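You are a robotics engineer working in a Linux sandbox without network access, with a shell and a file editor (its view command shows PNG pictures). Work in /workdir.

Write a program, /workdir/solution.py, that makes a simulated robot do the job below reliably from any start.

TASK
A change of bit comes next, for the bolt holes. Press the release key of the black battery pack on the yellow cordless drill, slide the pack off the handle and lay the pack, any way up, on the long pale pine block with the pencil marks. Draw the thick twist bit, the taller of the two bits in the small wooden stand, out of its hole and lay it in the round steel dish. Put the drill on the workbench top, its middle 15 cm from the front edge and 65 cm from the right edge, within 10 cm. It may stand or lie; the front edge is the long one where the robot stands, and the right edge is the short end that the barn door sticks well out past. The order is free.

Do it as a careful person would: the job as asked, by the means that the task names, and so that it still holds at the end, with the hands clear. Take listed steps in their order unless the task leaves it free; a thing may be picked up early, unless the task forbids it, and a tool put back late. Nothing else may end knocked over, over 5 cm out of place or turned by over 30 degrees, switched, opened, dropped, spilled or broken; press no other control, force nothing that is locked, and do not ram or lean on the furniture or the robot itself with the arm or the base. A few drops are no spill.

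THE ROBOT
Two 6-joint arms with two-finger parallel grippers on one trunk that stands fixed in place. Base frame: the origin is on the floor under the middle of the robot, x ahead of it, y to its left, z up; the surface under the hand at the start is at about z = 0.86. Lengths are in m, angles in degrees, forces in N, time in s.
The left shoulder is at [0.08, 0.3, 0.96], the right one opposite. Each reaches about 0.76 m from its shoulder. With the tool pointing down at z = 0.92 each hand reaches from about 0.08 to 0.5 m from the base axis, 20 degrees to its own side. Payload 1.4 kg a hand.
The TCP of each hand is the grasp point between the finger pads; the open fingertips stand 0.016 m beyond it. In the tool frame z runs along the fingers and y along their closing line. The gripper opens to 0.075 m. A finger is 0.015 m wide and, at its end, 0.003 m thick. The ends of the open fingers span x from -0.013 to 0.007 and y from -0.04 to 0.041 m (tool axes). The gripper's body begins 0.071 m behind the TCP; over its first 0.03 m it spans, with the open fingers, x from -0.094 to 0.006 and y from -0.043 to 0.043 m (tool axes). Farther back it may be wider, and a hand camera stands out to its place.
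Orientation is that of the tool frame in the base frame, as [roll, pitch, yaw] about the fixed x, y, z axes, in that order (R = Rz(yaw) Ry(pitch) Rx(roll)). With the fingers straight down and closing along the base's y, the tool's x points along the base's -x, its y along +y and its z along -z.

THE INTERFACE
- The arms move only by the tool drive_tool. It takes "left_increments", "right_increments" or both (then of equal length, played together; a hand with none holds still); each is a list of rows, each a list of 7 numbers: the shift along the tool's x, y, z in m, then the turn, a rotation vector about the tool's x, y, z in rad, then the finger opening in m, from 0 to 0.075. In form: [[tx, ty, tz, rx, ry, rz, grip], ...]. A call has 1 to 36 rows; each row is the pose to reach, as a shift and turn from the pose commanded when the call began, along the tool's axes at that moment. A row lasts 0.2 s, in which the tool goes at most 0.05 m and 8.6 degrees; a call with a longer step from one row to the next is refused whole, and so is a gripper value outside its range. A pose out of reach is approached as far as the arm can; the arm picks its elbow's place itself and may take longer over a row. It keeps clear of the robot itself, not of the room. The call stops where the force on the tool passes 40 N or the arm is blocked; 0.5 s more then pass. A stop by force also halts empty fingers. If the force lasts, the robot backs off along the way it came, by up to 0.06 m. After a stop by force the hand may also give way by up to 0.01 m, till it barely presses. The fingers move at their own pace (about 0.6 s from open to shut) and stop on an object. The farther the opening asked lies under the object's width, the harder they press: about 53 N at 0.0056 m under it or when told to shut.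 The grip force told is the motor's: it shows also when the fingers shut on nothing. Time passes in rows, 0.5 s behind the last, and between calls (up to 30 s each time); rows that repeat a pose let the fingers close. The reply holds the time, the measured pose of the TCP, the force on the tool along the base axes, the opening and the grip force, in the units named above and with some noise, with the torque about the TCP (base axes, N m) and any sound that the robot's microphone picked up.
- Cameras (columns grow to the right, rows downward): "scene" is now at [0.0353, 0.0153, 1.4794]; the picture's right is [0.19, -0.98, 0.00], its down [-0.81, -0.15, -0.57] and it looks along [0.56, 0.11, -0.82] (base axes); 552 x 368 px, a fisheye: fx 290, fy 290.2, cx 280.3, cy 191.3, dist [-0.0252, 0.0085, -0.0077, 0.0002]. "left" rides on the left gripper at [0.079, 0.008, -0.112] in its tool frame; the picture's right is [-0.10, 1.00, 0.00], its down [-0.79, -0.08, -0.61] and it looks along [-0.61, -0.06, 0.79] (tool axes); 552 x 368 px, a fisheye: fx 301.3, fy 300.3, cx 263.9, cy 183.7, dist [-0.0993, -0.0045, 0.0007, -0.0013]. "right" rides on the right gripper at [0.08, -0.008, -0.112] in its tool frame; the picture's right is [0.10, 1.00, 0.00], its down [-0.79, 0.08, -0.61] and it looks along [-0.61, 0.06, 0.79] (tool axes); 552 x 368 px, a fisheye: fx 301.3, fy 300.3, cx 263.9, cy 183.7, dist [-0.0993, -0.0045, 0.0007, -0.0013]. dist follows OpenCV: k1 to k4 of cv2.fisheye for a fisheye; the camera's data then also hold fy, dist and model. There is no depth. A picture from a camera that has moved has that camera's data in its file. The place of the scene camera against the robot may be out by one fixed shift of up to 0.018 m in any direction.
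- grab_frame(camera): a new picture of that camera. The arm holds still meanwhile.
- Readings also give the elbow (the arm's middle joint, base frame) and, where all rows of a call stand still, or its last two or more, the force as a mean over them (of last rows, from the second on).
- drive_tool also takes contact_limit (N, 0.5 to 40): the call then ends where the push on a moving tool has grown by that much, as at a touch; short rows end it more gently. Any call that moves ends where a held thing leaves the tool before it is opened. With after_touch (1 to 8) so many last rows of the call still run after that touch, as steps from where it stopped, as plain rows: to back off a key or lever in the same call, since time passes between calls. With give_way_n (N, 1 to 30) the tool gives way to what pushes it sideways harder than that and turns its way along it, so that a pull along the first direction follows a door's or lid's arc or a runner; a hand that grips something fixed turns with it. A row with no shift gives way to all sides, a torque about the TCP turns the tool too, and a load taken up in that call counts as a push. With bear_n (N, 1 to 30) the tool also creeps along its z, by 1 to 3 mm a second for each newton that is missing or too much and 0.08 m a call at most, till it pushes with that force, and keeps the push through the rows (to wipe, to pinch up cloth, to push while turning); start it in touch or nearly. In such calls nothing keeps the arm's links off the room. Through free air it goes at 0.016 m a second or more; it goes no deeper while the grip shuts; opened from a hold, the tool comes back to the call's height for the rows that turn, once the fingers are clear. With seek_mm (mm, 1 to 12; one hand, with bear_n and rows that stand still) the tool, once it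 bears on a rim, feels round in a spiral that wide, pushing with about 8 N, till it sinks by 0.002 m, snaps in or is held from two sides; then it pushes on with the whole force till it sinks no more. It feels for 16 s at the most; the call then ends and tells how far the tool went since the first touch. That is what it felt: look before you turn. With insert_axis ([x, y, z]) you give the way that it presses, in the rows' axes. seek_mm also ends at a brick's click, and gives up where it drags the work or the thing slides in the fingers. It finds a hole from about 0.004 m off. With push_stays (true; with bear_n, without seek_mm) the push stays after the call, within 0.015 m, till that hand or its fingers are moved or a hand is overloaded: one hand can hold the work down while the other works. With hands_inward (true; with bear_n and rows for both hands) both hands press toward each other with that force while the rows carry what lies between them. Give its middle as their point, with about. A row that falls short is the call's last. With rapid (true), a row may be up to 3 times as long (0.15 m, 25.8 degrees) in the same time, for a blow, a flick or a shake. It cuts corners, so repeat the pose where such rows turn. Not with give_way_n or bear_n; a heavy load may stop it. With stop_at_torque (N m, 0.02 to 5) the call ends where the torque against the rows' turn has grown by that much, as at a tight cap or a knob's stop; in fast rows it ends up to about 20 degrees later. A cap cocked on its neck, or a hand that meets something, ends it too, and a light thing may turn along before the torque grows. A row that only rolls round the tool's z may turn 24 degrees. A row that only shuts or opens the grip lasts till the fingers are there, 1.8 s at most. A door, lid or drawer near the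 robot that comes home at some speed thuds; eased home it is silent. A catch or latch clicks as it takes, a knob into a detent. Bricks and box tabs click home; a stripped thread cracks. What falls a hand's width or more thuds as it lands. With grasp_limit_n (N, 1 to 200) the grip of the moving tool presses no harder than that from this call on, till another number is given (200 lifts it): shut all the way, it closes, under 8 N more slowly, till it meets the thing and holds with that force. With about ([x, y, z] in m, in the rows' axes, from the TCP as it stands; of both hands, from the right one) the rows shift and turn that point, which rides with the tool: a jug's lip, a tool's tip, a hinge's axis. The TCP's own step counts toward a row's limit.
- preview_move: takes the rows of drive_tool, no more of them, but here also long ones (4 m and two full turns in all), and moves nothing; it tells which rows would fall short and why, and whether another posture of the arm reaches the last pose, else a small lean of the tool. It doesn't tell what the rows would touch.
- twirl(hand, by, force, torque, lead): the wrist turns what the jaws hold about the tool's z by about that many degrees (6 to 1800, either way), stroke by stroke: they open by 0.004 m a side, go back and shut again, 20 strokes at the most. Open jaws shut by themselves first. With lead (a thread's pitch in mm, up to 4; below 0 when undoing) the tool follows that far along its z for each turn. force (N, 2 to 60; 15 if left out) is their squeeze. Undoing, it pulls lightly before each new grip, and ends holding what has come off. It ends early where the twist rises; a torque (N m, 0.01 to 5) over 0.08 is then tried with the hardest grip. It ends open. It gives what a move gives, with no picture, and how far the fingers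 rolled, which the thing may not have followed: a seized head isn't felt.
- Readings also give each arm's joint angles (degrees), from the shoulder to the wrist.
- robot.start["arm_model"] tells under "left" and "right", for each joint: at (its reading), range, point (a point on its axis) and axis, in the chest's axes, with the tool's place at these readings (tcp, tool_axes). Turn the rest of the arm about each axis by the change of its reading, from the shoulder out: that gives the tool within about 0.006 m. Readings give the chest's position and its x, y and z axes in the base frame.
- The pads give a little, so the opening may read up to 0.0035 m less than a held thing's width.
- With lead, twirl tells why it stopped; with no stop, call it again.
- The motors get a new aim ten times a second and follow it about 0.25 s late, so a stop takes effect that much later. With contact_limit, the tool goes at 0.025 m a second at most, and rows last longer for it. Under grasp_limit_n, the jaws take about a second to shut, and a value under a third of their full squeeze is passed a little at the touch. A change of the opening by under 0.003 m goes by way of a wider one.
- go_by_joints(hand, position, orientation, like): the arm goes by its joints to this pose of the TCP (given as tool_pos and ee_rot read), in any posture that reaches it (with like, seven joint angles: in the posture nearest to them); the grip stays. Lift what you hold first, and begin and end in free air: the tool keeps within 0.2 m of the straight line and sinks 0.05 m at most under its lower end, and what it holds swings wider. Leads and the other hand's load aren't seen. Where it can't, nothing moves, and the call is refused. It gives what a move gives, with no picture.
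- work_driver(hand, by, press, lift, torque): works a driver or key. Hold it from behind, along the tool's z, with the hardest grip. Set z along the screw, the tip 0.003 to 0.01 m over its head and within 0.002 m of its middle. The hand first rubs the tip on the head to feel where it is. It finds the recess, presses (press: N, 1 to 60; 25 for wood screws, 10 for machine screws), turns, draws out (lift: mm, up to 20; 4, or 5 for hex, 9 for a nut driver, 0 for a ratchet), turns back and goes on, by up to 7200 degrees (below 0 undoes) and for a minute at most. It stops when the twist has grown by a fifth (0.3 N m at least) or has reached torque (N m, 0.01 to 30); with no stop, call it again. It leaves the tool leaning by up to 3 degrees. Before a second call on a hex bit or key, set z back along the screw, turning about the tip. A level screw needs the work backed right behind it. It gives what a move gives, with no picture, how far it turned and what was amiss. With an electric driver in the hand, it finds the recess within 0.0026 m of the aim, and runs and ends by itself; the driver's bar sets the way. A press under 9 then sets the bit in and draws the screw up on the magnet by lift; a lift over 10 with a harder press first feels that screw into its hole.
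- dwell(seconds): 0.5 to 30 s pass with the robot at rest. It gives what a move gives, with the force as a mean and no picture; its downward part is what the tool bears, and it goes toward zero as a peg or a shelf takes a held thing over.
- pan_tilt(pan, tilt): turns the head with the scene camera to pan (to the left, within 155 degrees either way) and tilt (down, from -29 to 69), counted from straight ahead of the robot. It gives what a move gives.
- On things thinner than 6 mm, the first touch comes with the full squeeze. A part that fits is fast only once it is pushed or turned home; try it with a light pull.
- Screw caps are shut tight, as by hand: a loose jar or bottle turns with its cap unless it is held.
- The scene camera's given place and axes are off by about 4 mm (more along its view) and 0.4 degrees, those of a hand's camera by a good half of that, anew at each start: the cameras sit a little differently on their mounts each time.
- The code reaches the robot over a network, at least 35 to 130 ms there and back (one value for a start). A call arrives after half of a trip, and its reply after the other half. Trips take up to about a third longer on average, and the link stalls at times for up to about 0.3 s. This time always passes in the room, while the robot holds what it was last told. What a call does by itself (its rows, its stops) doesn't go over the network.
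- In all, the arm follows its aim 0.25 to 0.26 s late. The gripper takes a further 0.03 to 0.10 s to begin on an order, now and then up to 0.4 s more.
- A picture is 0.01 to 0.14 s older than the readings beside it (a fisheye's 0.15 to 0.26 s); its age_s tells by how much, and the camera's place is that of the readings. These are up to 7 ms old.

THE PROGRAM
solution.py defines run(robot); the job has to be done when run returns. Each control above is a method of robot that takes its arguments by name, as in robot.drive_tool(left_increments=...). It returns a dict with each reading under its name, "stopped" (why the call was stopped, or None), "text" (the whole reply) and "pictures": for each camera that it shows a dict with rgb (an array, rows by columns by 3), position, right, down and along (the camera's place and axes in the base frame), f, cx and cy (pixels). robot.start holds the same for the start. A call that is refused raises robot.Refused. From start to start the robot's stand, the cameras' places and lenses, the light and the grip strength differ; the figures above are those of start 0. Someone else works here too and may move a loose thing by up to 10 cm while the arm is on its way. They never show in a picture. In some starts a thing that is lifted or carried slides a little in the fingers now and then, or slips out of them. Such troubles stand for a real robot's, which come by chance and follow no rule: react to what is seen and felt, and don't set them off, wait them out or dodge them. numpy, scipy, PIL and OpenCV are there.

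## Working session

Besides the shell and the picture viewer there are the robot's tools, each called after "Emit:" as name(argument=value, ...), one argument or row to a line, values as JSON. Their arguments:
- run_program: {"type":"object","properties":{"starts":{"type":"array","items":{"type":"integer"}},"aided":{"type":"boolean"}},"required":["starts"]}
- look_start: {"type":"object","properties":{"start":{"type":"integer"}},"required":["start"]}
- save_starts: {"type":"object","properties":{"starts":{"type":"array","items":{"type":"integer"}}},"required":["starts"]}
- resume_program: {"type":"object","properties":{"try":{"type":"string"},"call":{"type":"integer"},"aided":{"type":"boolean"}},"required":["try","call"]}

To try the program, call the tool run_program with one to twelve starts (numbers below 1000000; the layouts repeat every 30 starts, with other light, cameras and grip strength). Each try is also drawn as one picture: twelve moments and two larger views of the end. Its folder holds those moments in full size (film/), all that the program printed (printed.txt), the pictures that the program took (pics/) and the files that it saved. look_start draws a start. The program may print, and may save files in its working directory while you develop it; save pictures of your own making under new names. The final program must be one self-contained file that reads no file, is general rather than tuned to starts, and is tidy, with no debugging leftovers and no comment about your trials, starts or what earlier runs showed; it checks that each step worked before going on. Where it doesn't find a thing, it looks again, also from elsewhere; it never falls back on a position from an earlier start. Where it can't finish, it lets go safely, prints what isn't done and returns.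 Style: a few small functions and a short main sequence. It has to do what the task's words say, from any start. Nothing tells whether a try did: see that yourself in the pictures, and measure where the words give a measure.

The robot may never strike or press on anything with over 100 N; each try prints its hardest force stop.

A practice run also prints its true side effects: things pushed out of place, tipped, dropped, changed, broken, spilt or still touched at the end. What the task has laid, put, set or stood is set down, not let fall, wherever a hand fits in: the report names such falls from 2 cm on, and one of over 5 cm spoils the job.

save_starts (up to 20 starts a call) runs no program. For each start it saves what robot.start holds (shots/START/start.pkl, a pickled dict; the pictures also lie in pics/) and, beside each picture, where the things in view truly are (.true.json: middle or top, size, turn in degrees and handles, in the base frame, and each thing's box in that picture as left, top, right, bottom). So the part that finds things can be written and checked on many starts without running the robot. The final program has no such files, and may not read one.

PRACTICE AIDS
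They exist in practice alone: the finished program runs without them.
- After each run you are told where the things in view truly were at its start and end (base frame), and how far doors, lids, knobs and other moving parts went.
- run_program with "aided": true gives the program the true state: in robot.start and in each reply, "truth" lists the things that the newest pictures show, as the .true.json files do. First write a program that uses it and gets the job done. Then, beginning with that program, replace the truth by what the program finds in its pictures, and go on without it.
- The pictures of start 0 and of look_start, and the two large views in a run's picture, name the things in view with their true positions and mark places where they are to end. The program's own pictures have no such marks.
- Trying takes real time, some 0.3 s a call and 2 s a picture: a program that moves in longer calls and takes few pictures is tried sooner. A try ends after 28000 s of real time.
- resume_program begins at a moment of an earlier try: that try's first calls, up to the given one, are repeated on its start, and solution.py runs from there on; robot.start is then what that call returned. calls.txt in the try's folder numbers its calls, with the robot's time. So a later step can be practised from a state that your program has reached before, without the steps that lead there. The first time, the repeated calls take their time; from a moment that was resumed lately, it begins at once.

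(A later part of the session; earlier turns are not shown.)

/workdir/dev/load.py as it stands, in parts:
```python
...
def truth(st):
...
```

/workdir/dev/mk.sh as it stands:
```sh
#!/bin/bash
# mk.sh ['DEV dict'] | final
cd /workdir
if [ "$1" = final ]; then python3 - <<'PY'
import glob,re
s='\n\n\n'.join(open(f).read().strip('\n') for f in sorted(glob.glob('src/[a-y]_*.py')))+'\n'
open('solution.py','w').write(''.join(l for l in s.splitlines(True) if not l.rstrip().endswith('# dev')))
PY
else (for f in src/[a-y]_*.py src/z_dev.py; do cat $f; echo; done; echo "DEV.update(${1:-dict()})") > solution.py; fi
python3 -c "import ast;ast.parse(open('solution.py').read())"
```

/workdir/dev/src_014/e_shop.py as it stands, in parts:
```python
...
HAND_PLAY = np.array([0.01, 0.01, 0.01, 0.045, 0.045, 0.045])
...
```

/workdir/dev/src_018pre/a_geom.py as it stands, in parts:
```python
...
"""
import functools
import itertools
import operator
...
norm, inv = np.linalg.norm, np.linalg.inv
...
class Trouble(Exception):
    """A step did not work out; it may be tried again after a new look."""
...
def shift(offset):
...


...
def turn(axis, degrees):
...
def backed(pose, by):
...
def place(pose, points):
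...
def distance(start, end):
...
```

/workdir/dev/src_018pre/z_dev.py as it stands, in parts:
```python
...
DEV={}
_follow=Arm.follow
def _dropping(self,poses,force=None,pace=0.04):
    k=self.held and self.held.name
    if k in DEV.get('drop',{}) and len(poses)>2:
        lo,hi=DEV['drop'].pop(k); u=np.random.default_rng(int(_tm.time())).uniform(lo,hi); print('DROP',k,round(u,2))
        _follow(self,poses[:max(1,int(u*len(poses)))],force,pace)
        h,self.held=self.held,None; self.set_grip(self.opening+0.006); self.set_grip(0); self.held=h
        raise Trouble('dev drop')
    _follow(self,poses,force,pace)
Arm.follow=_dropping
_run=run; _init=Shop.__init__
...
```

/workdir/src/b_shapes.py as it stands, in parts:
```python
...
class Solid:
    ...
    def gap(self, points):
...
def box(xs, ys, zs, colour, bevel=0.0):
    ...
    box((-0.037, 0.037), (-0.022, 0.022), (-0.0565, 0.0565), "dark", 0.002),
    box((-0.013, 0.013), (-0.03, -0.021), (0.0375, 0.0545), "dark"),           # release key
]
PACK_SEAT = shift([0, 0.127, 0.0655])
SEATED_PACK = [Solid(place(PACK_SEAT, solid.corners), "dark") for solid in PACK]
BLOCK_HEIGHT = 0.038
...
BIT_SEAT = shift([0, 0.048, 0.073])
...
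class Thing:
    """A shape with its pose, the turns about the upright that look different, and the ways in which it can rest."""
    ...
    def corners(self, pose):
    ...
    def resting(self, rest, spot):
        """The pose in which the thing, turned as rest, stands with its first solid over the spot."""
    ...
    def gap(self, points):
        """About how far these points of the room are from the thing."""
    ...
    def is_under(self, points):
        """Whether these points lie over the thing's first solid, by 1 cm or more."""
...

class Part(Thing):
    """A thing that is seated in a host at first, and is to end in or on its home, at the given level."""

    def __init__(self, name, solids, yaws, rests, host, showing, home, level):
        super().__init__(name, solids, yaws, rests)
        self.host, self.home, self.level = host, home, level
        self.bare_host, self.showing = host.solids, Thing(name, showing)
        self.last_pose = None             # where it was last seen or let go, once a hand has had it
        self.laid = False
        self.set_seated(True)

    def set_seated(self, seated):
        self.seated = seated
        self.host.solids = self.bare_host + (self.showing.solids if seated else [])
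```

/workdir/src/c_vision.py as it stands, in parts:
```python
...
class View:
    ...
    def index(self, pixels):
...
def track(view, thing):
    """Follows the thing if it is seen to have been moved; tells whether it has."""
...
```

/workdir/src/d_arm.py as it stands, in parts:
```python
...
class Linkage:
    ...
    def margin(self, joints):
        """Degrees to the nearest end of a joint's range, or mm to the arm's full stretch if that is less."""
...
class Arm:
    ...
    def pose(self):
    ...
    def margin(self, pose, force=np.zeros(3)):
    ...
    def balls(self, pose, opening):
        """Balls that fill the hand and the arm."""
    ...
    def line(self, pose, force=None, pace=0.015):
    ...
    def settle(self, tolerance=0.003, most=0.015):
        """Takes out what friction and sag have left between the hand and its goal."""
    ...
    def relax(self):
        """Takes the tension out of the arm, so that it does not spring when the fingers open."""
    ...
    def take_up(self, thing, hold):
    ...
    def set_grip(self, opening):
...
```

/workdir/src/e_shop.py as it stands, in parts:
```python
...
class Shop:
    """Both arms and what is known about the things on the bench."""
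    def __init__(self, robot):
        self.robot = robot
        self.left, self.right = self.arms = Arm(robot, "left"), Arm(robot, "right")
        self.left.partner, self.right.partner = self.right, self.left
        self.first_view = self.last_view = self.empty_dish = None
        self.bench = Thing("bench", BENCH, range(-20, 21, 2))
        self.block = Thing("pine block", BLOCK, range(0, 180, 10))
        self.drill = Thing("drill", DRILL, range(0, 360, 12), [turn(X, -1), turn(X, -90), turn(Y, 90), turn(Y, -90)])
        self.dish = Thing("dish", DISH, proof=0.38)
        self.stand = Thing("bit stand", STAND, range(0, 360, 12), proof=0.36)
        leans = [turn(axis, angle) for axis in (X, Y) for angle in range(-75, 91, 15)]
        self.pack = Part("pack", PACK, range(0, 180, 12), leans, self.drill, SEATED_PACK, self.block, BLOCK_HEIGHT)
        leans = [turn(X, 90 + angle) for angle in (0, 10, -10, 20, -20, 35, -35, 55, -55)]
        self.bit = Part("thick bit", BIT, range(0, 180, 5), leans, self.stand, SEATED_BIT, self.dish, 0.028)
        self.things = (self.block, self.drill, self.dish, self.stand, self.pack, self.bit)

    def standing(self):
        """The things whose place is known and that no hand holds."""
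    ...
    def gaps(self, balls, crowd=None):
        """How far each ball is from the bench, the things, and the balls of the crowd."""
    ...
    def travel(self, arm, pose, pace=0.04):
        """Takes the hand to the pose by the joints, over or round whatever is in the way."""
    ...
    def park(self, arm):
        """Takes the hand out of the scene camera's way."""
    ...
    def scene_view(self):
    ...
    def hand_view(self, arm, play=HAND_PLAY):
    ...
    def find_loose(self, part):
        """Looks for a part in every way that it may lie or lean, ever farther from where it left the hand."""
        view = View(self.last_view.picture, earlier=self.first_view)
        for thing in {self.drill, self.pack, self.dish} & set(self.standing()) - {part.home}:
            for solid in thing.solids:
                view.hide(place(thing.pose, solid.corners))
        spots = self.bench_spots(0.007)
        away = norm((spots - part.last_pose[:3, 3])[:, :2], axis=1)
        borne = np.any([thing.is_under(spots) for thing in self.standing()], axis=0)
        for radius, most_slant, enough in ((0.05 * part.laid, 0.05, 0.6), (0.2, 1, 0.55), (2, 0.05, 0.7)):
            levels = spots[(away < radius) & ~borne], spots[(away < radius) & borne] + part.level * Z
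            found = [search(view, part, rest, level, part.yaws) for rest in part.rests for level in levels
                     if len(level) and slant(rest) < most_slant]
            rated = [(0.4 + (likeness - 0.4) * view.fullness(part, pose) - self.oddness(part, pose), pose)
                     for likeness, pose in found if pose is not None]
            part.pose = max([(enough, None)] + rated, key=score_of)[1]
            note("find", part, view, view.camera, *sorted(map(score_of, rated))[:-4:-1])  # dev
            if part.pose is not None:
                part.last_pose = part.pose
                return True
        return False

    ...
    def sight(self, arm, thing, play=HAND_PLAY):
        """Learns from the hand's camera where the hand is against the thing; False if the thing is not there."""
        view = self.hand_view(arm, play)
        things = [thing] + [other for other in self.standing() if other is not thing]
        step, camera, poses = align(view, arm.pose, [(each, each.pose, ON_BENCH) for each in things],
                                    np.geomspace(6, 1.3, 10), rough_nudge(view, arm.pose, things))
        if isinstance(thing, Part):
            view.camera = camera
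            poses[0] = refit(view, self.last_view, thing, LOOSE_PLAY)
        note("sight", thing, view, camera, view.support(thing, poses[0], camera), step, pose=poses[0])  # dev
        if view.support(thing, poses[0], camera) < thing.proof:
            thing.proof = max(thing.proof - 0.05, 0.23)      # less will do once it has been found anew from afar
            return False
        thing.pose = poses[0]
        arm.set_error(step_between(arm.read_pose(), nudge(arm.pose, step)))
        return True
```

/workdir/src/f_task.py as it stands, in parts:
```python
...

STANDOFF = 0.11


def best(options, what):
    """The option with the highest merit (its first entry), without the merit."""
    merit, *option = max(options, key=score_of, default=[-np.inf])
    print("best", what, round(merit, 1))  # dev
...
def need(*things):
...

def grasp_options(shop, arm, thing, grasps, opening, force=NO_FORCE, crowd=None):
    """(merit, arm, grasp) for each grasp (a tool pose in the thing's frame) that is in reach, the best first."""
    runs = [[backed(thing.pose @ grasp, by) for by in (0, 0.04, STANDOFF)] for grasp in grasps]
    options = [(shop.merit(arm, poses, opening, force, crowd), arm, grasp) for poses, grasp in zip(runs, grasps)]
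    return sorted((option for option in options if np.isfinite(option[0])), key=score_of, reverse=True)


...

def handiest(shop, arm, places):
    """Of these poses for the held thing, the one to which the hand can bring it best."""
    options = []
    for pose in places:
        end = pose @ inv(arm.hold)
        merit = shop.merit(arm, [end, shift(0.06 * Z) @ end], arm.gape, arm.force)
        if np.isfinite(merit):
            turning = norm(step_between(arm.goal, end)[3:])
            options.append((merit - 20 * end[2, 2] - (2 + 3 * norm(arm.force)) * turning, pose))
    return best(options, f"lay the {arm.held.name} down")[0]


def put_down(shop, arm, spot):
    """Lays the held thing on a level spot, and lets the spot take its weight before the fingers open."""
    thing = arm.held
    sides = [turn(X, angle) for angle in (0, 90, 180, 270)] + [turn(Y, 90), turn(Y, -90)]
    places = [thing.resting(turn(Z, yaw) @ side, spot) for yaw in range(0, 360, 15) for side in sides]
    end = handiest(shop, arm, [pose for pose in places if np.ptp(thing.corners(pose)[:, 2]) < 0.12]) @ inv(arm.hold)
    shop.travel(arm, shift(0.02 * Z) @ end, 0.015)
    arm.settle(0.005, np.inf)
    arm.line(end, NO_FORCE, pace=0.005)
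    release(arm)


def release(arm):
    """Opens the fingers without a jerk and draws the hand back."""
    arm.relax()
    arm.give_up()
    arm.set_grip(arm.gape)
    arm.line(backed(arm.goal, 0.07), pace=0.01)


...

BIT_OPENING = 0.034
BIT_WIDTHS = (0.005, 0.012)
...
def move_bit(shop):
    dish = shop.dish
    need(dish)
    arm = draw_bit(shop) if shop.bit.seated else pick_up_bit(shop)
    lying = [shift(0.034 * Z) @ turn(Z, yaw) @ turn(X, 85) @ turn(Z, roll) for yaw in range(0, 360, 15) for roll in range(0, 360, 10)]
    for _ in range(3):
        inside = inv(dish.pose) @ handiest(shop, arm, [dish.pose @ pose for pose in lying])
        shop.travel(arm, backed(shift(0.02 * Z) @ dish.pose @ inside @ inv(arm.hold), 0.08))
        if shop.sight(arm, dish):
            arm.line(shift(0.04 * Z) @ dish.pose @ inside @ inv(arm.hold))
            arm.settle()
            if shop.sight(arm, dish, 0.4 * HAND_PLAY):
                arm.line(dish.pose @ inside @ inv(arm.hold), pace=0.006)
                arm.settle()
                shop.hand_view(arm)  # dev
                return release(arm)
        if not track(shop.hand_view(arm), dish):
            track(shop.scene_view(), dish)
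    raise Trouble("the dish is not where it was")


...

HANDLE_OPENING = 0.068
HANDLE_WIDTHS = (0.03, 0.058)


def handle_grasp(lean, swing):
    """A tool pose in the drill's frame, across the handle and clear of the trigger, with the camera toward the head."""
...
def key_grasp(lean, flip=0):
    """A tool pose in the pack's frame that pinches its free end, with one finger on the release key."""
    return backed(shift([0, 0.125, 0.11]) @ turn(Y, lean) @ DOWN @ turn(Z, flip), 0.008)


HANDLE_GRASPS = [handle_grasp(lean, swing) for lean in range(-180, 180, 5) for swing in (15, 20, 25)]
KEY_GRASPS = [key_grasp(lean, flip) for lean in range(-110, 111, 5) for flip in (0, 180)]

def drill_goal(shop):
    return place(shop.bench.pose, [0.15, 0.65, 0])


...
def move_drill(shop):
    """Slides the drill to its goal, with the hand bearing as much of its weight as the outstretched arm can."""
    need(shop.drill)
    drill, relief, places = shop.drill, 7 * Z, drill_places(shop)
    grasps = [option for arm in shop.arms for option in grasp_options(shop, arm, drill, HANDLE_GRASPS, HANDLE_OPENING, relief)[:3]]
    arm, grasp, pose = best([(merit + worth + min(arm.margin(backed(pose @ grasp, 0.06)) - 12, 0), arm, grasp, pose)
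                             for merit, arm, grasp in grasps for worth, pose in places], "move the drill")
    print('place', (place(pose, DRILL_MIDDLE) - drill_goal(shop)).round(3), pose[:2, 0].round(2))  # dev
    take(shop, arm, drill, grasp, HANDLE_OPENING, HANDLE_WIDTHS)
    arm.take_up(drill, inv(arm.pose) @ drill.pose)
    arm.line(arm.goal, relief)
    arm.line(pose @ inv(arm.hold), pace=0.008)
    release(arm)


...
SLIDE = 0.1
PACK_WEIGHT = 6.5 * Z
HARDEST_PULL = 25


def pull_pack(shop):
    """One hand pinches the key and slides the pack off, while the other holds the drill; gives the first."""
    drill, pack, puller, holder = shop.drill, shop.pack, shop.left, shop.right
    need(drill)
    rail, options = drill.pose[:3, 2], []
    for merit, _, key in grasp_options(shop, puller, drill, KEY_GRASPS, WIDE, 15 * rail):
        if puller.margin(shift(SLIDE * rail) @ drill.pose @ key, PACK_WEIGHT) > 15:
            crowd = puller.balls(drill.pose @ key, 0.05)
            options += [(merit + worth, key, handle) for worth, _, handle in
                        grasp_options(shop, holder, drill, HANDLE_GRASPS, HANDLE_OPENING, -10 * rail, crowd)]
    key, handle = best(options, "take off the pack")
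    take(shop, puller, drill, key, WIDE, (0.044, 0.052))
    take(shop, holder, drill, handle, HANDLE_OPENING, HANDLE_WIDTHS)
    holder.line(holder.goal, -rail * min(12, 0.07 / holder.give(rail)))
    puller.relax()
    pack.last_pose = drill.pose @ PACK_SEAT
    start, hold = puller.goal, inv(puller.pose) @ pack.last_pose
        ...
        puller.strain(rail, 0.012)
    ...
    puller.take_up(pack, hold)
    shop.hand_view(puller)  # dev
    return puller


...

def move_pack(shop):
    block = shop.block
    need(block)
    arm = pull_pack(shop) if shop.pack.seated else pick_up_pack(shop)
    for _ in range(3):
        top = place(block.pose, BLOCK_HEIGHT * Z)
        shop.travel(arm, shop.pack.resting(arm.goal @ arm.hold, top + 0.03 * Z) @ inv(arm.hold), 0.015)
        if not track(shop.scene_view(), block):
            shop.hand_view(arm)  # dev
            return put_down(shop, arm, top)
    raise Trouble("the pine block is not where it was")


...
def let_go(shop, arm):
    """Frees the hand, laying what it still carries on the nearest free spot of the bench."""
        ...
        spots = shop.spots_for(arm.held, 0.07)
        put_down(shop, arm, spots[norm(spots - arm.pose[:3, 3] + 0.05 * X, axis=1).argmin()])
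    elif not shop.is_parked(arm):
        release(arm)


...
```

View /workdir/pics/m.png

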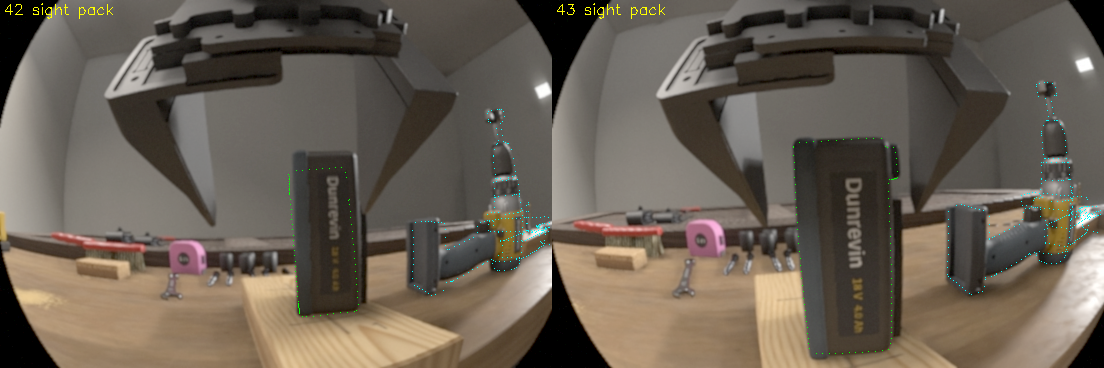

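```bash
cd /workdir; python3 - <<'E'
p='src/b_shapes.py'; s=open(p).read()
s=s.replace('''# release key
''','''# release key
    box((-0.024, 0.024), (-0.03, -0.021), (-0.052, 0.021), "dark"),            # tongue
''')
a=s.index('class Part(Thing)'); b=s.index('    def set_seated')
s=s[:a]+'''class Part(Thing):
    """A thing that is seated in a host at first, where the given solids show of it, and is to end at the given level."""

    def __init__(self, name, solids, yaws, rests, host, showing, level, play):
        super().__init__(name, solids, yaws, rests)
        self.host, self.level, self.play = host, level, play
        self.bare_host, self.showing = host.solids, Thing(name, showing)
        self.last_pose = None             # where it was last seen or let go, once a hand has had it
        self.laid = False                 # whether a hand set it down there
        self.set_seated(True)

'''+s[b:]
open(p,'w').write(s)
p='src/e_shop.py'; s=open(p).read()
s=s.replace("self.block, BLOCK_HEIGHT)","BLOCK_HEIGHT, LOOSE_PLAY)").replace("self.dish, 0.028)","0.028, ROD_PLAY)").replace("thing, LOOSE_PLAY)","thing)")
s=s.replace('''        for thing in {self.drill, self.pack, self.dish} & set(self.standing()) - {part.home}:
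''','''        for thing in {self.drill, self.pack if part is self.bit else self.dish} & set(self.standing()):
''')
open(p,'w').write(s)
p='src/a_geom.py'; s=open(p).read()
s=s.replace("import functools\n","import collections\nimport functools\n")
open(p,'w').write(s)

p='src/f_task.py'; s=open(p).read()
s=s.replace('''STANDOFF = 0.11
''','''STANDOFF = 0.11

# A way to hold a thing: tool poses in the thing's frame to choose from, the opening on the way there,
# the least and most opening when it is held, and the force with which the open fingers are first set on.
Grip = collections.namedtuple("Grip", "grasps opening widths press", defaults=[0])
''')
a=s.index('def grasp_options'); b=s.index('def handiest')
s=s[:a]+'''def grasp_options(shop, arm, thing, grip, force=NO_FORCE, crowd=None):
    """(merit, grasp) for each of the grip's grasps that is in reach, the best first."""
    runs = [[backed(thing.pose @ grasp, by) for by in (0, 0.04, STANDOFF)] for grasp in grip.grasps]
    options = [(shop.merit(arm, poses, grip.opening, force, crowd), grasp) for poses, grasp in zip(runs, grip.grasps)]
    return sorted((option for option in options if np.isfinite(option[0])), key=score_of, reverse=True)


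def take(shop, arm, thing, grip, grasp):
    """Closes in on the grasp, looking twice on the way, and grips."""
    print("take", thing.name, arm.side, grasp.round(2)[:3].tolist())  # dev
    arm.grip = arm.gape = grip.opening
    shop.travel(arm, backed(thing.pose @ grasp, STANDOFF))
    for play, by in ((HAND_PLAY, 0.05), (0.4 * HAND_PLAY, 0.04)):
        if track(shop.scene_view(), thing) or not shop.sight(arm, thing, play):
            raise Trouble(f"the {thing.name} is not where it was")
        arm.line(backed(thing.pose @ grasp, by))
        arm.settle()
    arm.line(thing.pose @ grasp, pace=0.008)
    arm.settle()
    if grip.press:
        arm.line(arm.goal, grip.press * arm.goal[:3, 2], pace=0.005)
    shop.hand_view(arm)  # dev
    arm.set_grip(0)
    if not grip.widths[0] < arm.opening < grip.widths[1]:
        raise Trouble(f"the {arm.side} hand missed its grip on the {thing.name}")
    arm.relax()


def pick_up(shop, arm, part, grip, weight=NO_FORCE):
    """Lifts a part that lies loose, holding it as nearly over its middle as there is room to."""
    need(part)
    options = [(merit - 200 * norm((part.pose @ grasp - part.pose)[:2, 3]), grasp)
               for merit, grasp in grasp_options(shop, arm, part, grip, weight)]
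    take(shop, arm, part, grip, *best(options, f"pick up the {part.name}"))
    arm.take_up(part, inv(arm.pose) @ part.pose)
    arm.line(shift(0.06 * Z) @ arm.goal, weight, pace=0.008)


'''+s[b:]
a=s.index('BIT_OPENING = '); b=s.index('    lying = [')
s=s[:a]+'''STANDING_BIT_GRIP = Grip([BIT_SEAT @ shift(0.01 * Z) @ turn(Z, yaw) @ turn(Y, -70) @ DOWN for yaw in range(0, 360, 10)],
                         0.034, (0.005, 0.012))
LYING_BIT_GRIP = Grip([backed(shift(along * Z) @ turn(X, -90) @ turn(Z, yaw) @ turn(Y, lean) @ DOWN, 0.012)
                       for along in (0, -0.02, 0.02) for yaw in (-90, 90) for lean in range(-40, 41, 10)],
                      0.034, (0.005, 0.012), 3)


def draw_bit(shop, arm):
    """Draws the thick bit straight up out of the stand."""
    stand, bit = shop.stand, shop.bit
    need(stand)
    take(shop, arm, stand, STANDING_BIT_GRIP, *best(grasp_options(shop, arm, stand, STANDING_BIT_GRIP), "take the bit"))
    bit.last_pose = stand.pose @ BIT_SEAT
    hold = inv(arm.pose) @ bit.last_pose
    arm.line(shift(0.065 * Z) @ arm.goal, pace=0.005)
    bit.set_seated(False)
    arm.take_up(bit, hold)
    shop.hand_view(arm)  # dev


def move_bit(shop):
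    dish, arm = shop.dish, shop.right
    need(dish)
    if shop.bit.seated:
        draw_bit(shop, arm)
    else:
        pick_up(shop, arm, shop.bit, LYING_BIT_GRIP)
'''+s[b:]
s=s.replace('''HANDLE_OPENING = 0.068
HANDLE_WIDTHS = (0.03, 0.058)


''','')
a=s.index('HANDLE_GRASPS = '); b=s.index('def drill_goal')
s=s[:a]+'''HANDLE_GRIP = Grip([handle_grasp(lean, swing) for lean in range(-180, 180, 5) for swing in (15, 20, 25)], 0.068, (0.03, 0.058))
KEY_GRIP = Grip([key_grasp(lean, flip) for lean in range(-110, 111, 5) for flip in (0, 180)], WIDE, (0.044, 0.052))


'''+s[b:]
s=s.replace("A tool pose in the pack's frame that pinches its free end","A tool pose in the drill's frame that pinches the pack's free end")
s=s.replace("    grasps = [option for arm in shop.arms for option in grasp_options(shop, arm, drill, HANDLE_GRASPS, HANDLE_OPENING, relief)[:3]]","    grasps = [(arm, *option) for arm in shop.arms for option in grasp_options(shop, arm, drill, HANDLE_GRIP, relief)[:3]]")
s=s.replace("for merit, arm, grasp in grasps for","for arm, merit, grasp in grasps for")
s=s.replace("take(shop, arm, drill, grasp, HANDLE_OPENING, HANDLE_WIDTHS)","take(shop, arm, drill, HANDLE_GRIP, grasp)")
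a=s.index('def pull_pack'); b=s.index('    holder.line(holder.goal')
s=s[:a]+'''def pull_pack(shop, puller):
    """One hand pinches the key and slides the pack off, while the other holds the drill."""
    drill, pack, holder = shop.drill, shop.pack, puller.partner
    need(drill)
    rail, options = drill.pose[:3, 2], []
    for merit, key in grasp_options(shop, puller, drill, KEY_GRIP, 15 * rail):
        if puller.margin(shift(SLIDE * rail) @ drill.pose @ key, PACK_WEIGHT) > 15:
            crowd = puller.balls(drill.pose @ key, 0.05)
            options += [(merit + worth, key, handle)
                        for worth, handle in grasp_options(shop, holder, drill, HANDLE_GRIP, -10 * rail, crowd)]
    key, handle = best(options, "take off the pack")
    take(shop, puller, drill, KEY_GRIP, key)
    take(shop, holder, drill, HANDLE_GRIP, handle)
'''+s[b:]
a=s.index('    return puller\n'); b=s.index('    for _ in range(3):\n        top =')
s=s[:a]+'''

def move_pack(shop):
    block, arm = shop.block, shop.left
    need(block)
    if shop.pack.seated:
        pull_pack(shop, arm)
    else:
        pick_up(shop, arm, shop.pack, PACK_GRIP, PACK_WEIGHT)
'''+s[b:]
s=s.replace('''HARDEST_PULL = 25
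''','''HARDEST_PULL = 25
PACK_GRIP = Grip([shift([x, -0.003, z]) @ turn(Y, lean) @ DOWN @ turn(Z, flip) for x in (-0.018, 0, 0.018)
                  for z in (-0.04, 0, 0.045) for lean in range(0, 360, 10) for flip in (0, 180)], WIDE, (0.035, 0.058))
''')
open(p,'w').write(s)
E
cat > dev/sim.py <<'E'
# kinematic harness: perfect arm, perfect vision
import load
from load import *
load.note=lambda *a,**k:None
LOG=[]
load.print=lambda *a:LOG.append(a)
load.track=lambda *a:False
Shop.scene_view=Shop.hand_view=lambda *a:None
Shop.sight=lambda *a:True
Arm.read_pose0=Arm.read_pose
Arm.read_pose=lambda s:s.goal if hasattr(s,'goal') else s.read_pose0()
Arm.opening=property(lambda s:s.grip or s.width)
S={}
def _follow(s,poses,force=None,pace=.04):
    forces=np.linspace(s.force,s.force if force is None else force,len(poses)+1)[1:]
    m=min(s.margin(p,f) for p,f in zip(poses,forces)); S['margin']=min(S['margin'],m)
    b=np.array([s.balls(p,s.opening) for p in poses]); g=S['shop'].gaps(b,s.partner.bulk)[:,b[0,:,3]>=.01].min()*1000
    if g<S['gap']: S['gap']=g; S['at']=[f.function for f in __import__('inspect').stack()[2:4]]
    s.goal,s.force=poses[-1],forces[-1]
Arm.follow=_follow
Arm.set_grip=lambda s,o:setattr(s,'grip',o)
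Arm.strain=lambda s,d,l:s.line(shift(d*l)@s.goal,10*d)
_take=load.take
def take(shop,arm,thing,grip,grasp): arm.width=np.mean(grip.widths); _take(shop,arm,thing,grip,grasp)
load.take=take
def make(st):
    class R: Refused=KeyError
    R.start=pickle.load(open(f'/workdir/shots/{st}/start.pkl','rb')); s=Shop(R); T=truth(st)
    for n in T: getattr(s,n).pose=T[n].pose
    for a in s.arms: a.goal=a.parking
    S.update(shop=s,margin=99,gap=99); LOG.clear(); return s
def do(s,*steps):
    try:
        for f in steps:
            f(s)
            for a in s.arms[::-1]: let_go(s,a)
            for a in s.arms: s.park(a)
    except Trouble as e: return 'X:'+str(e)[-22:]
    m=min(a[2] for a in LOG if a[0]=='best')
    return f"{m:.0f}"+(f"/m{S['margin']:.0f}" if S['margin']<2 else '')+(f"/g{S['gap']:.0f}{S['at'][0][:4]}" if S['gap']<5 else '')
def overlaps(s,th):
    for o in s.standing():
        if o is not th:
            for a,b in ((o,th),(th,o)):
                for so in a.solids:
                    c=place(a.pose,so.corners); c=np.linspace(c[so.edges[:,0]],c[so.edges[:,1]],8)
                    if b.gap(c+.002*Z).min()<0: return True
    return place(inv(s.bench.pose),th.corners(th.pose))[:,0].min()<-.03
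E
cat > dev/t32.py <<'E'
from sim import *
for st in sys.argv[1:]:
  for n in ('stand','dish','block','drill'):
    o=[]
    for a in range(0,360,45):
        for d in (.1,.06):
            s=make(int(st)); th=getattr(s,n); th.pose=shift(place(turn(Z,a),d*X))@th.pose
            if overlaps(s,th): continue
            r=do(s,*{'stand':(move_bit,move_drill,move_pack),'dish':(move_bit,)}.get(n,(move_drill,move_pack)))
            o.append(f'{a}@{d*100:.0f}:{r}')
            if 'X' not in r and '/' not in r: break
    print(st,n,*o,flush=True)
E
cd dev; time (python3 t32.py 0 1 > /tmp/a.txt 2>&1 & python3 t32.py 2 5 > /tmp/b.txt 2>&1; wait); cat /tmp/a.txt /tmp/b.txt
```

```text
Still running in the background as job /tmp/bash_jobs.1000/d84b34e38308 (pid 4947).
```

```bash
cat /tmp/a.txt /tmp/b.txt | sed 's/X:way to move the drill/Xmove/g; s/X:[a-z ]*take off the pack/Xpull/g;s/X:[a-z ]*move the drill/Xmove/g;s/X:[a-z ]*take the bit/Xbit/g'
```

```text
0 stand 0@10:-14/m-0 0@6:-14 45@10:-52/m-0 45@6:-34/m0 90@10:Xmove 90@6:-46/m-5 135@10:-31/m-11 135@6:-27/m-5 180@10:-14 315@10:-14/m-0
0 dish 0@10:-17 135@10:-14 180@6:-14 225@10:-14 270@10:-14 315@10:-14
0 block 0@10:-44 45@10:-5 90@10:-5 270@10:-22/m1 270@6:-5 315@10:-5
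0 drill 0@10:-45/g-13take 0@6:-6 45@10:-4 90@10:-1/m1 90@6:-1/m1 135@10:-2/m1 135@6:-3 180@10:-7 225@10:-15/g5take 225@6:-21 270@10:-30/g-4take 270@6:-20/m-0 315@10:-40/g-7take 315@6:-12/m-0
1 stand 0@10:-14 45@10:-53 90@10:-60 135@10:-18/g-15rele 135@6:-17/g5take 180@10:-14/g5take 180@6:-14 315@10:-14
1 dish 0@10:-14 135@10:-14 180@6:-14 225@10:-14 270@10:-14 315@10:-14
1 block 0@10:-8 45@10:-8 90@10:-8 270@10:-23/g5take 270@6:-8 315@10:-8
1 drill 0@10:-6 45@10:-1 90@10:-2 135@10:-5 180@10:2 225@10:-14/g5take 225@6:1 270@10:-0 315@10:-18
2 stand 0@10:-14 45@10:-59 90@10:Xmove 90@6:-40/m1 135@10:-31/m-12 135@6:-20 180@10:-14 315@10:-14
2 dish 0@10:-17 135@10:-14 180@6:-14 225@10:-14 270@10:-14 315@10:-17
2 block 0@10:-40/m-27 0@6:-9 45@10:-9 90@10:-9 270@10:-30/m0 270@6:-9 315@10:-9
2 drill 0@10:Xmove 0@6:-13 45@10:-9 90@10:-7/m2 90@6:-6 135@10:-7 180@10:-1 225@10:-16/g5take 225@6:-8 270@10:-17/g-2take 270@6:-19 315@10:Xmove 315@6:-15
5 stand 0@10:-14 45@10:-38 90@10:-44 135@10:-14 180@10:-14 315@10:-14
5 dish 0@10:-14 135@10:-13 180@6:-14 225@10:-14 270@10:-14 315@10:-14
5 block 0@10:2 45@10:2 90@10:2 270@10:-7 315@10:2
5 drill 0@10:-2 45@10:-7/g5take 45@6:-1 90@10:-1 135@10:-1 180@10:-1 225@10:-19 270@10:-3 315@10:2
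```

```bash
cd /workdir/dev; cat > t33.py <<'E'
from sim import *
R=np.random.default_rng(1)
for st in (0,1,5):
    o=[]
    while len(o)<16:
        s=make(st); b=s.bit; b.set_seated(False); p=np.r_[R.uniform(.43,.66),R.uniform(-.3,.02),.8648]; yaw=R.uniform(0,180)
        b.pose=shift(p+OFF[st])@turn(Z,yaw)@turn(X,90)
        if overlaps(s,b): continue
        o.append(f'({p[0]*100:.0f},{p[1]*100:.0f},{yaw:.0f}){do(s,move_bit)[:14]}')
    print(st,*o,flush=True)
E
cat > t34.py <<'E'
from sim import *
R=np.random.default_rng(1)
for st in (0,1,5):
    o=[]
    while len(o)<14:
        s=make(st); b=s.pack; b.set_seated(False); s.drill.pose=shift([-.18,-.01,0])@s.drill.pose@turn(Z,-10)
        p=np.r_[R.uniform(.45,.62),R.uniform(.24,.52),.86]+OFF[st]; yaw=R.uniform(0,360); k=R.integers(2)
        if s.block.is_under(p): p[2]+=.038
        b.pose=b.resting(turn(Z,yaw)@turn(Y,90*k),p)
        if overlaps(s,b): continue
        o.append(f'({p[0]*100:.0f},{p[1]*100:.0f},{"US"[k]}{yaw%180:.0f}){do(s,move_pack)[:14]}')
    print(st,*o,flush=True)
E
time (timeout 550 python3 t33.py > /tmp/a.txt 2>&1 & timeout 550 python3 t34.py > /tmp/b.txt 2>&1; wait); cat /tmp/a.txt /tmp/b.txt
```

```text
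0 (44,-6,97)5 (48,-22,135)-16 (49,-14,177)-8 (44,-13,83)5 (44,-9,153)4 (46,-4,123)5 (63,-2,85)-22/m-12 (48,-10,145)4 (44,-8,165)4 (49,-5,38)X: pick up the (62,-28,149)-22/m-3 (45,-10,68)4 (45,-22,137)0 (65,-5,142)-55/m-15/g-7ta (62,-18,175)X: pick up the (48,2,136)4
1 (54,1,51)-14 (66,-22,153)-20 (51,-6,5)-7 (50,-5,45)-5 (45,1,97)5 (44,-24,121)3 (47,-14,26)-3 (44,-24,35)1 (62,0,4)X: pick up the (48,-17,83)3 (63,-20,4)X: pick up the (62,-28,17)X: pick up the (64,-10,21)X: pick up the (46,-15,17)-3 (44,-28,174)-3 (58,0,63)-1
5 (65,-15,151)-6 (44,-18,101)4 (45,-28,38)-0 (46,1,0)2 (44,-28,14)-1 (49,-12,145)2 (49,-21,148)-20 (48,-5,50)3 (47,-14,68)5 (62,-28,149)X: pick up the (47,-16,79)4 (48,-19,98)-0 (65,-4,176)X: pick up the (48,-15,69)5 (50,0,173)2 (48,-20,98)-2
0 (54,51,S52)12 (48,51,U6)11 (59,29,U29)11 (60,48,U136)-24/g3take (50,24,U52)-1 (59,26,U117)X: the left ha (52,27,U48)9 (47,30,U102)X: the left ha (49,48,U140)X: the left ha (48,52,S93)X: the left ha (49,49,S6)12 (58,25,U161)2 (55,48,U84)-22/m-13 (46,51,S14)12
1 (56,23,U4)11 (41,24,U69)-26/m-3/g4rele (40,21,U78)X: the left ha (42,46,S91)4/m1 (48,22,S47)-8 (40,21,U167)12 (51,46,S126)-56/g-10take (50,46,U165)11 (54,21,S139)4 (41,25,U50)X: the left ha (57,19,U132)8/m-1 (53,23,U110)X: the left ha (49,25,U100)-56/m-14/g-3ta (45,45,S5)12
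5 (42,12,S168)5 (49,36,S71)5 (42,37,S146)12 (40,36,S166)12 (52,14,U41)-10/m-16 (36,12,S76)2/m-18 (47,33,S18)12 (50,15,U60)X:ay to pick u (40,36,S95)-4/m-20 (50,12,S136)8 (41,34,U75)-26/m-11 (48,35,S134)12 (35,14,U90)1/m-17 (47,13,S118)12
real	1m22.980s
user	2m20.803s
sys	0m0.856s
```

```bash
cd /workdir; python3 - <<'E'
p='src/f_task.py'; s=open(p).read()
a=s.index('def put_down'); b=s.index('def release')
s=s[:a]+'''def bring_over(shop, arm, spot):
    """Brings the held thing to just over a level spot, with one of its sides down."""
    thing = arm.held
    sides = [turn(X, angle) for angle in (0, 90, 180, 270)] + [turn(Y, 90), turn(Y, -90)]
    places = [thing.resting(turn(Z, yaw) @ side, spot) for yaw in range(0, 360, 15) for side in sides]
    end = handiest(shop, arm, [pose for pose in places if np.ptp(thing.corners(pose)[:, 2]) < 0.12]) @ inv(arm.hold)
    shop.travel(arm, shift(HOVER) @ end, 0.015)
    arm.settle(0.005, np.inf)


def set_down(arm):
    """Lowers the held thing, and lets what is under it take its weight before the fingers open."""
    arm.line(shift(-HOVER) @ arm.goal, NO_FORCE, pace=0.005)
    release(arm)


'''+s[b:]
s=s.replace("STANDOFF = 0.11\n","STANDOFF = 0.11\nHOVER = 0.025 * Z\n")
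s=s.replace('''        top = place(block.pose, BLOCK_HEIGHT * Z)
        shop.travel(arm, shop.pack.resting(arm.goal @ arm.hold, top + 0.03 * Z) @ inv(arm.hold), 0.015)
''','''        bring_over(shop, arm, place(block.pose, BLOCK_HEIGHT * Z))
''').replace("            shop.hand_view(arm)  # dev\n            return put_down(shop, arm, top)","            return set_down(arm)")
s=s.replace('''        put_down(shop, arm, spots[norm(spots - arm.pose[:3, 3] + 0.05 * X, axis=1).argmin()])
''','''        bring_over(shop, arm, spots[norm(spots - arm.pose[:3, 3] + 0.05 * X, axis=1).argmin()])
        set_down(arm)
''')
s=s.replace("[end, shift(0.06 * Z) @ end], arm.gape","[end, shift(0.06 * Z) @ end, backed(end, 0.07)], arm.gape")
s=s.replace('''turn(X, -90) @ turn(Z, yaw) @ turn(Y, lean) @ DOWN, 0.012)
                       for along in (0, -0.02, 0.02) for yaw''','''turn(Z, roll) @ turn(X, -90) @ turn(Z, yaw) @ turn(Y, lean) @ DOWN, 0.012)
                       for along in (0, -0.02, 0.02) for roll in (0, -15, 15) for yaw''')
s=s.replace("    shop.hand_view(puller)  # dev\n","").replace("    arm.take_up(bit, hold)\n    shop.hand_view(arm)  # dev\n","    arm.take_up(bit, hold)\n")
open(p,'w').write(s)
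p='src/z_dev.py'; s=open(p).read()
a=s.index('def _dropping'); b=s.index('Arm.follow=_dropping')
s=s[:a]+'''_R=np.random.default_rng(); _left={}
def _dropping(self,poses,force=None,pace=0.04):
    k={0.034:'bit',WIDE:'pack'}.get(self.gape)
    if self.grip==0 and DEV.get(k):
        if k not in _left: _left[k]=_R.uniform(*DEV[k][0]); print('Drop planned',k,round(_left[k],3))
        d=np.cumsum([distance(a,b) for a,b in zip([self.goal]+poses,poses)])
        if d[-1]>_left[k]:
            n=int((d<_left.pop(k)).sum())+1; DEV[k].pop(0)
            _follow(self,poses[:n],force,pace)
            h,self.held=self.held,None; self.set_grip(min(self.opening+0.012,WIDE)); self.set_grip(0); self.held=h
            if self.opening<EMPTY: raise Trouble('dev drop')
            print('Slid only'); poses=poses[n-1:]
        else: _left[k]-=d[-1]
    _follow(self,poses,force,pace)
_jobs=open_jobs
def open_jobs(shop):
    jobs=_jobs(shop)
    for n,f in (('stand',move_bit),('dish',move_bit),('drill',move_drill),('drill2',move_pack),('block',move_pack)):
        if jobs and jobs[0][1] is f and n in DEV.get('fake',[]):
            DEV['fake'].remove(n); t=getattr(shop,n.strip('2')); a=_R.uniform(*{'stand':(45,200),'dish':(150,330),'drill':(90,270),'drill2':(-30,30),'block':(-30,200)}[n]); d=_R.uniform(.03,.1)
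            t.pose=shift(place(turn(Z,a),d*X))@t.pose; print('Fake',n,round(a),round(d,3)); break
    return [j for j in jobs if j[1].__name__ not in DEV.get('skip',())]
'''+s[b:]
open(p,'w').write(s)
E
cd dev; (timeout 550 python3 t33.py > /tmp/a.txt 2>&1 & timeout 550 python3 t34.py > /tmp/b.txt 2>&1; wait); cat /tmp/a.txt /tmp/b.txt | tr '(' '\n' | grep "X\|/" | tr '\n' ' '; cd ..; dev/mk.sh "dict(bit=[(.01,.06),(.07,.25),(.08,.2)],pack=[(.02,.09),(.12,.25)])"
```

```text
63,-2,85)-18/g4take  65,-5,142)-31/m0/g-3take  62,-18,175)-24/g4take  64,-10,21)-30/m-3/g2take  60,48,U136)-24/g3take  59,26,U117)3/m-0  47,30,U102)-57/m-24/g-3ta  55,48,U84)-22/m-13  41,24,U69)-26/m-3/g4rele  40,21,U78)-56/m-15/g-3ta  51,46,S126)-56/g-10take  41,25,U50)2/m-8  57,19,U132)8/m-1  49,25,U100)-56/m-14/g-3ta  36,12,S76)2/m-8  50,15,U60)X:ay to pick u  40,36,S95)-4/m-16  41,34,U75)-26/m-11  35,14,U90)1/m-5  
```

Emit:
run_program(
  starts=[0,1,5],
  aided=true,
)

```text
start 0: the program ran to its end; ended at 436 s after 186 calls; force stops 0; side effects: twist bit was dropped, not set down; 3/8 inch twist bit was let fall 9 cm into its place; picture: runs/020_start0/film.png
truly, at the start (base frame, m): cordless drill middle [0.72, 0.125, 0.918], turned -180.0 degrees; black battery pack middle [0.72, 0.249, 0.924], turned -180.0 degrees; pine test block middle [0.51, 0.39, 0.879], turned -90.0 degrees; 3/8 inch twist bit middle [0.58, -0.062, 0.933], turned 180.0 degrees; steel parts dish middle [0.535, -0.259, 0.88], turned 180.0 degrees; workbench top top [0.695, 0.39, 0.86], turned -180.0 degrees; bit stand middle [0.58, -0.11, 0.877], turned -90.0 degrees; 1/8 inch pilot bit middle [0.58, -0.11, 0.915], turned 180.0 degrees; hex bolt middle [0.682, -0.288, 0.888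], turned -163.0 degrees; hex bolt middle [0.702, -0.223, 0.866], turned -109.0 degrees; hex bolt middle [0.703, -0.171, 0.866], turned 83.0 degrees; hex bolt middle [0.702, -0.104, 0.866], turned -143.0 degrees; hex nut middle [0.751, -0.194, 0.864], turned -134.0 degrees; flat washer middle [0.778, -0.161, 0.861], turned -125.0 degrees; hex nut middle [0.774, -0.122, 0.864], turned -111.0 degrees; flat washer middle [0.804, -0.189, 0.861], turned -136.0 degrees
truly, at the end (base frame, m): cordless drill middle [0.529, 0.112, 0.918], turned 170.0 degrees; black battery pack middle [0.584, 0.291, 0.904], turned -179.0 degrees; pine test block middle [0.51, 0.392, 0.879], turned -89.0 degrees; 3/8 inch twist bit middle [0.472, -0.12, 0.865], turned 137.0 degrees; steel parts dish middle [0.535, -0.259, 0.88], turned 180.0 degrees; workbench top top [0.695, 0.39, 0.86], turned -180.0 degrees; black battery pack release key middle [0.584, 0.326, 0.942], turned to -0.0 degrees (shut 0.0, open 9.0)
truly, parts that move: black battery pack release key turns from 0 (shut) to 9 (open) degrees: -0 at the start, -0 to 9 on the way, -0 at the end; drill gear slider slides from 0 (shut) to 12 (open) mm: -0 at the start, -0 to -0 on the way, -0 at the end; drill clutch collar turns from 0 (shut) to 240 (open) degrees: 0 at the start, 0 to 0 on the way, 0 at the end; drill chuck turns from 0 (shut) to 360 (open) degrees: 0 at the start, 0 to 0 on the way, 0 at the end; chuck sleeve turns from 0 (shut) to 180 (open) degrees: 0 at the start, 0 to 0 on the way, 0 at the end; drill direction switch slides from -5 (shut) to 5 (open) mm: 5 at the start, 5 to 5 on the way, 5 at the end; drill trigger slides from 0 (shut) to 9 (open) mm: -0 at the start, -0 to -0 on the way, -0 at the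 end
Drop planned bit 0.181
Setback: the thick bit is not where it was
Setback: the thick bit is not where it was
Setback: the thick bit is not where it was
Drop planned pack 0.033
Setback: dev drop
Drop planned pack 0.144
Setback: there is no safe way to pick up the pack
Setback: there is no safe way to pick up the pack
Setback: there is no safe way to pick up the pack
Setback: there is no safe way to pick up the pack
Not done: the thick bit is not in the dish; the pack is not on the pine block

start 1: the program ran to its end; ended at 581 s after 280 calls; force stops 0; side effects: none; picture: runs/020_start1/film.png
truly, at the start (base frame, m): cordless drill middle [0.67, 0.075, 0.918], turned -180.0 degrees; black battery pack middle [0.67, 0.199, 0.924], turned -180.0 degrees; pine test block middle [0.46, 0.34, 0.879], turned -90.0 degrees; 3/8 inch twist bit middle [0.53, -0.112, 0.933], turned 180.0 degrees; steel parts dish middle [0.485, -0.309, 0.88], turned 180.0 degrees; workbench top top [0.645, 0.34, 0.86], turned -180.0 degrees; bit stand middle [0.53, -0.16, 0.877], turned -90.0 degrees; 1/8 inch pilot bit middle [0.53, -0.16, 0.915], turned 180.0 degrees; black battery pack release key middle [0.67, 0.177, 0.97], turned to -0.0 degrees (shut 0.0, open 9.0); hex bolt middle [0.632, -0.338, 0.888], turned -163.0 degrees; drill trigger middle [0.67, 0.062, 0.935], slid to -0.0 (shut 0.0, open 0.009); drill direction switch middle [0.665, 0.039, 0.923], slid to 0.005 (shut -0.005, open 0.005); hex bolt middle [0.652, -0.273, 0.866], turned -109.0 degrees; hex bolt middle [0.653, -0.221, 0.866], turned 83.0 degrees; drill clutch collar middle [0.67, 0.003, 0.992], turned to 0.0 degrees (shut 0.0, open 240.0); hex bolt middle [0.652, -0.154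, 0.866], turned -143.0 degrees
truly, at the end (base frame, m): cordless drill middle [0.504, 0.049, 0.918], turned 170.0 degrees; black battery pack middle [0.538, 0.246, 0.905], turned -179.0 degrees; pine test block middle [0.46, 0.341, 0.879], turned -89.0 degrees; 3/8 inch twist bit middle [0.4, -0.161, 0.865], turned 131.0 degrees; steel parts dish middle [0.485, -0.309, 0.88], turned 180.0 degrees; workbench top top [0.645, 0.34, 0.86], turned -180.0 degrees; black battery pack release key middle [0.537, 0.28, 0.943], turned to -0.0 degrees (shut 0.0, open 9.0)
truly, parts that move: black battery pack release key turns from 0 (shut) to 9 (open) degrees: -0 at the start, -0 to 9 on the way, -0 at the end; drill trigger slides from 0 (shut) to 9 (open) mm: -0 at the start, -0 to -0 on the way, -0 at the end; drill direction switch slides from -5 (shut) to 5 (open) mm: 5 at the start, 5 to 5 on the way, 5 at the end; drill clutch collar turns from 0 (shut) to 240 (open) degrees: 0 at the start, 0 to 0 on the way, 0 at the end; drill chuck turns from 0 (shut) to 360 (open) degrees: 0 at the start, 0 to 0 on the way, -0 at the end; drill gear slider slides from 0 (shut) to 12 (open) mm: -0 at the start, -0 to -0 on the way, -0 at the end; chuck sleeve turns from 0 (shut) to 180 (open) degrees: 0 at the start, 0 to 0 on the way, 0 at the end
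Setback: the thick bit is not where it was
Setback: the thick bit is not where it was
Setback: the thick bit is not where it was
Setback: the thick bit is not where it was
Drop planned pack 0.033
Setback: dev drop
Drop planned pack 0.247
Setback: the left hand missed its grip on the drill
Setback: the left hand missed its grip on the drill
Setback: the left hand missed its grip on the drill
Setback: the left hand missed its grip on the drill
Not done: the thick bit is not in the dish; the pack is not on the pine block

start 5: the program ran to its end; ended at 570 s after 244 calls; force stops 0; side effects: none; picture: runs/020_start5/film.png
truly, at the start (base frame, m): cordless drill middle [0.62, -0.025, 0.918], turned -180.0 degrees; black battery pack middle [0.62, 0.099, 0.924], turned -180.0 degrees; pine test block middle [0.41, 0.24, 0.879], turned -90.0 degrees; 3/8 inch twist bit middle [0.48, -0.212, 0.933], turned 180.0 degrees; steel parts dish middle [0.435, -0.409, 0.88], turned 180.0 degrees; workbench top top [0.595, 0.24, 0.86], turned -180.0 degrees; bit stand middle [0.48, -0.26, 0.877], turned -90.0 degrees; 9/16 inch spanner middle [0.665, 0.395, 0.864], turned -172.0 degrees; hex bolt middle [0.603, -0.321, 0.866], turned 83.0 degrees; hex bolt middle [0.602, -0.254, 0.866], turned -143.0 degrees; hex bolt middle [0.602, -0.373, 0.866], turned -109.0 degrees; hex bolt middle [0.582, -0.438, 0.888], turned -163.0 degrees; hex nut middle [0.651, -0.344, 0.864], turned -134.0 degrees; lag screw middle [0.718, 0.327, 0.866], turned -93.0 degrees; drill gear slider middle [0.62, -0.133, 0.916], slid to -0.0 (shut 0.0, open 0.012); hex nut middle [0.638, -0.432, 0.864], turned 180.0 degrees
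truly, at the end (base frame, m): cordless drill middle [0.465, -0.058, 0.918], turned 156.0 degrees; black battery pack middle [0.6, 0.059, 0.897], turned -88.0 degrees; pine test block middle [0.41, 0.24, 0.879], turned -90.0 degrees; 3/8 inch twist bit middle [0.391, -0.463, 0.886], turned 116.0 degrees; steel parts dish middle [0.383, -0.467, 0.88], turned -175.0 degrees; workbench top top [0.595, 0.24, 0.86], turned -180.0 degrees; 1/8 inch pilot bit middle [0.478, -0.261, 0.915], turned -178.0 degrees; bit stand middle [0.478, -0.261, 0.877], turned -88.0 degrees; hex bolt middle [0.582, -0.438, 0.888], turned -163.0 degrees; safety goggles middle [0.42, 0.84, 0.897], turned -80.0 degrees; 35 mm Forstner bit middle [0.435, -0.125, 1.074], turned 156.0 degrees; chuck sleeve middle [0.435, -0.125, 1.031], turned to 0.0 degrees (shut 0.0, open 180.0); drill chuck middle [0.435, -0.125, 1.03], turned to -0.0 degrees (shut 0.0, open 360.0); drill clutch collar middle [0.435, -0.125, 0.991], turned to 0.0 degrees (shut 0.0, open 240.0)
truly, parts that move: drill gear slider slides from 0 (shut) to 12 (open) mm: -0 at the start, -0 to -0 on the way, -0 at the end; drill clutch collar turns from 0 (shut) to 240 (open) degrees: 0 at the start, 0 to 0 on the way, 0 at the end; chuck sleeve turns from 0 (shut) to 180 (open) degrees: 0 at the start, 0 to 0 on the way, 0 at the end; drill chuck turns from 0 (shut) to 360 (open) degrees: 0 at the start, 0 to 0 on the way, -0 at the end; drill direction switch slides from -5 (shut) to 5 (open) mm: 5 at the start, 5 to 5 on the way, 5 at the end; drill trigger slides from 0 (shut) to 9 (open) mm: -0 at the start, -0 to -0 on the way, -0 at the end; black battery pack release key turns from 0 (shut) to 9 (open) degrees: -0 at the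 start, -0 to 9 on the way, -0 at the end
Setback: dev drop
Drop planned bit 0.143
Setback: the thick bit is not where it was
Setback: dev drop
Drop planned pack 0.06
Setback: dev drop
Drop planned pack 0.203
Setback: the pack is not where it was
Setback: the pack is not where it was
Setback: the pack is not where it was
Setback: the pack is not where it was
Not done: the pack is not on the pine block
```

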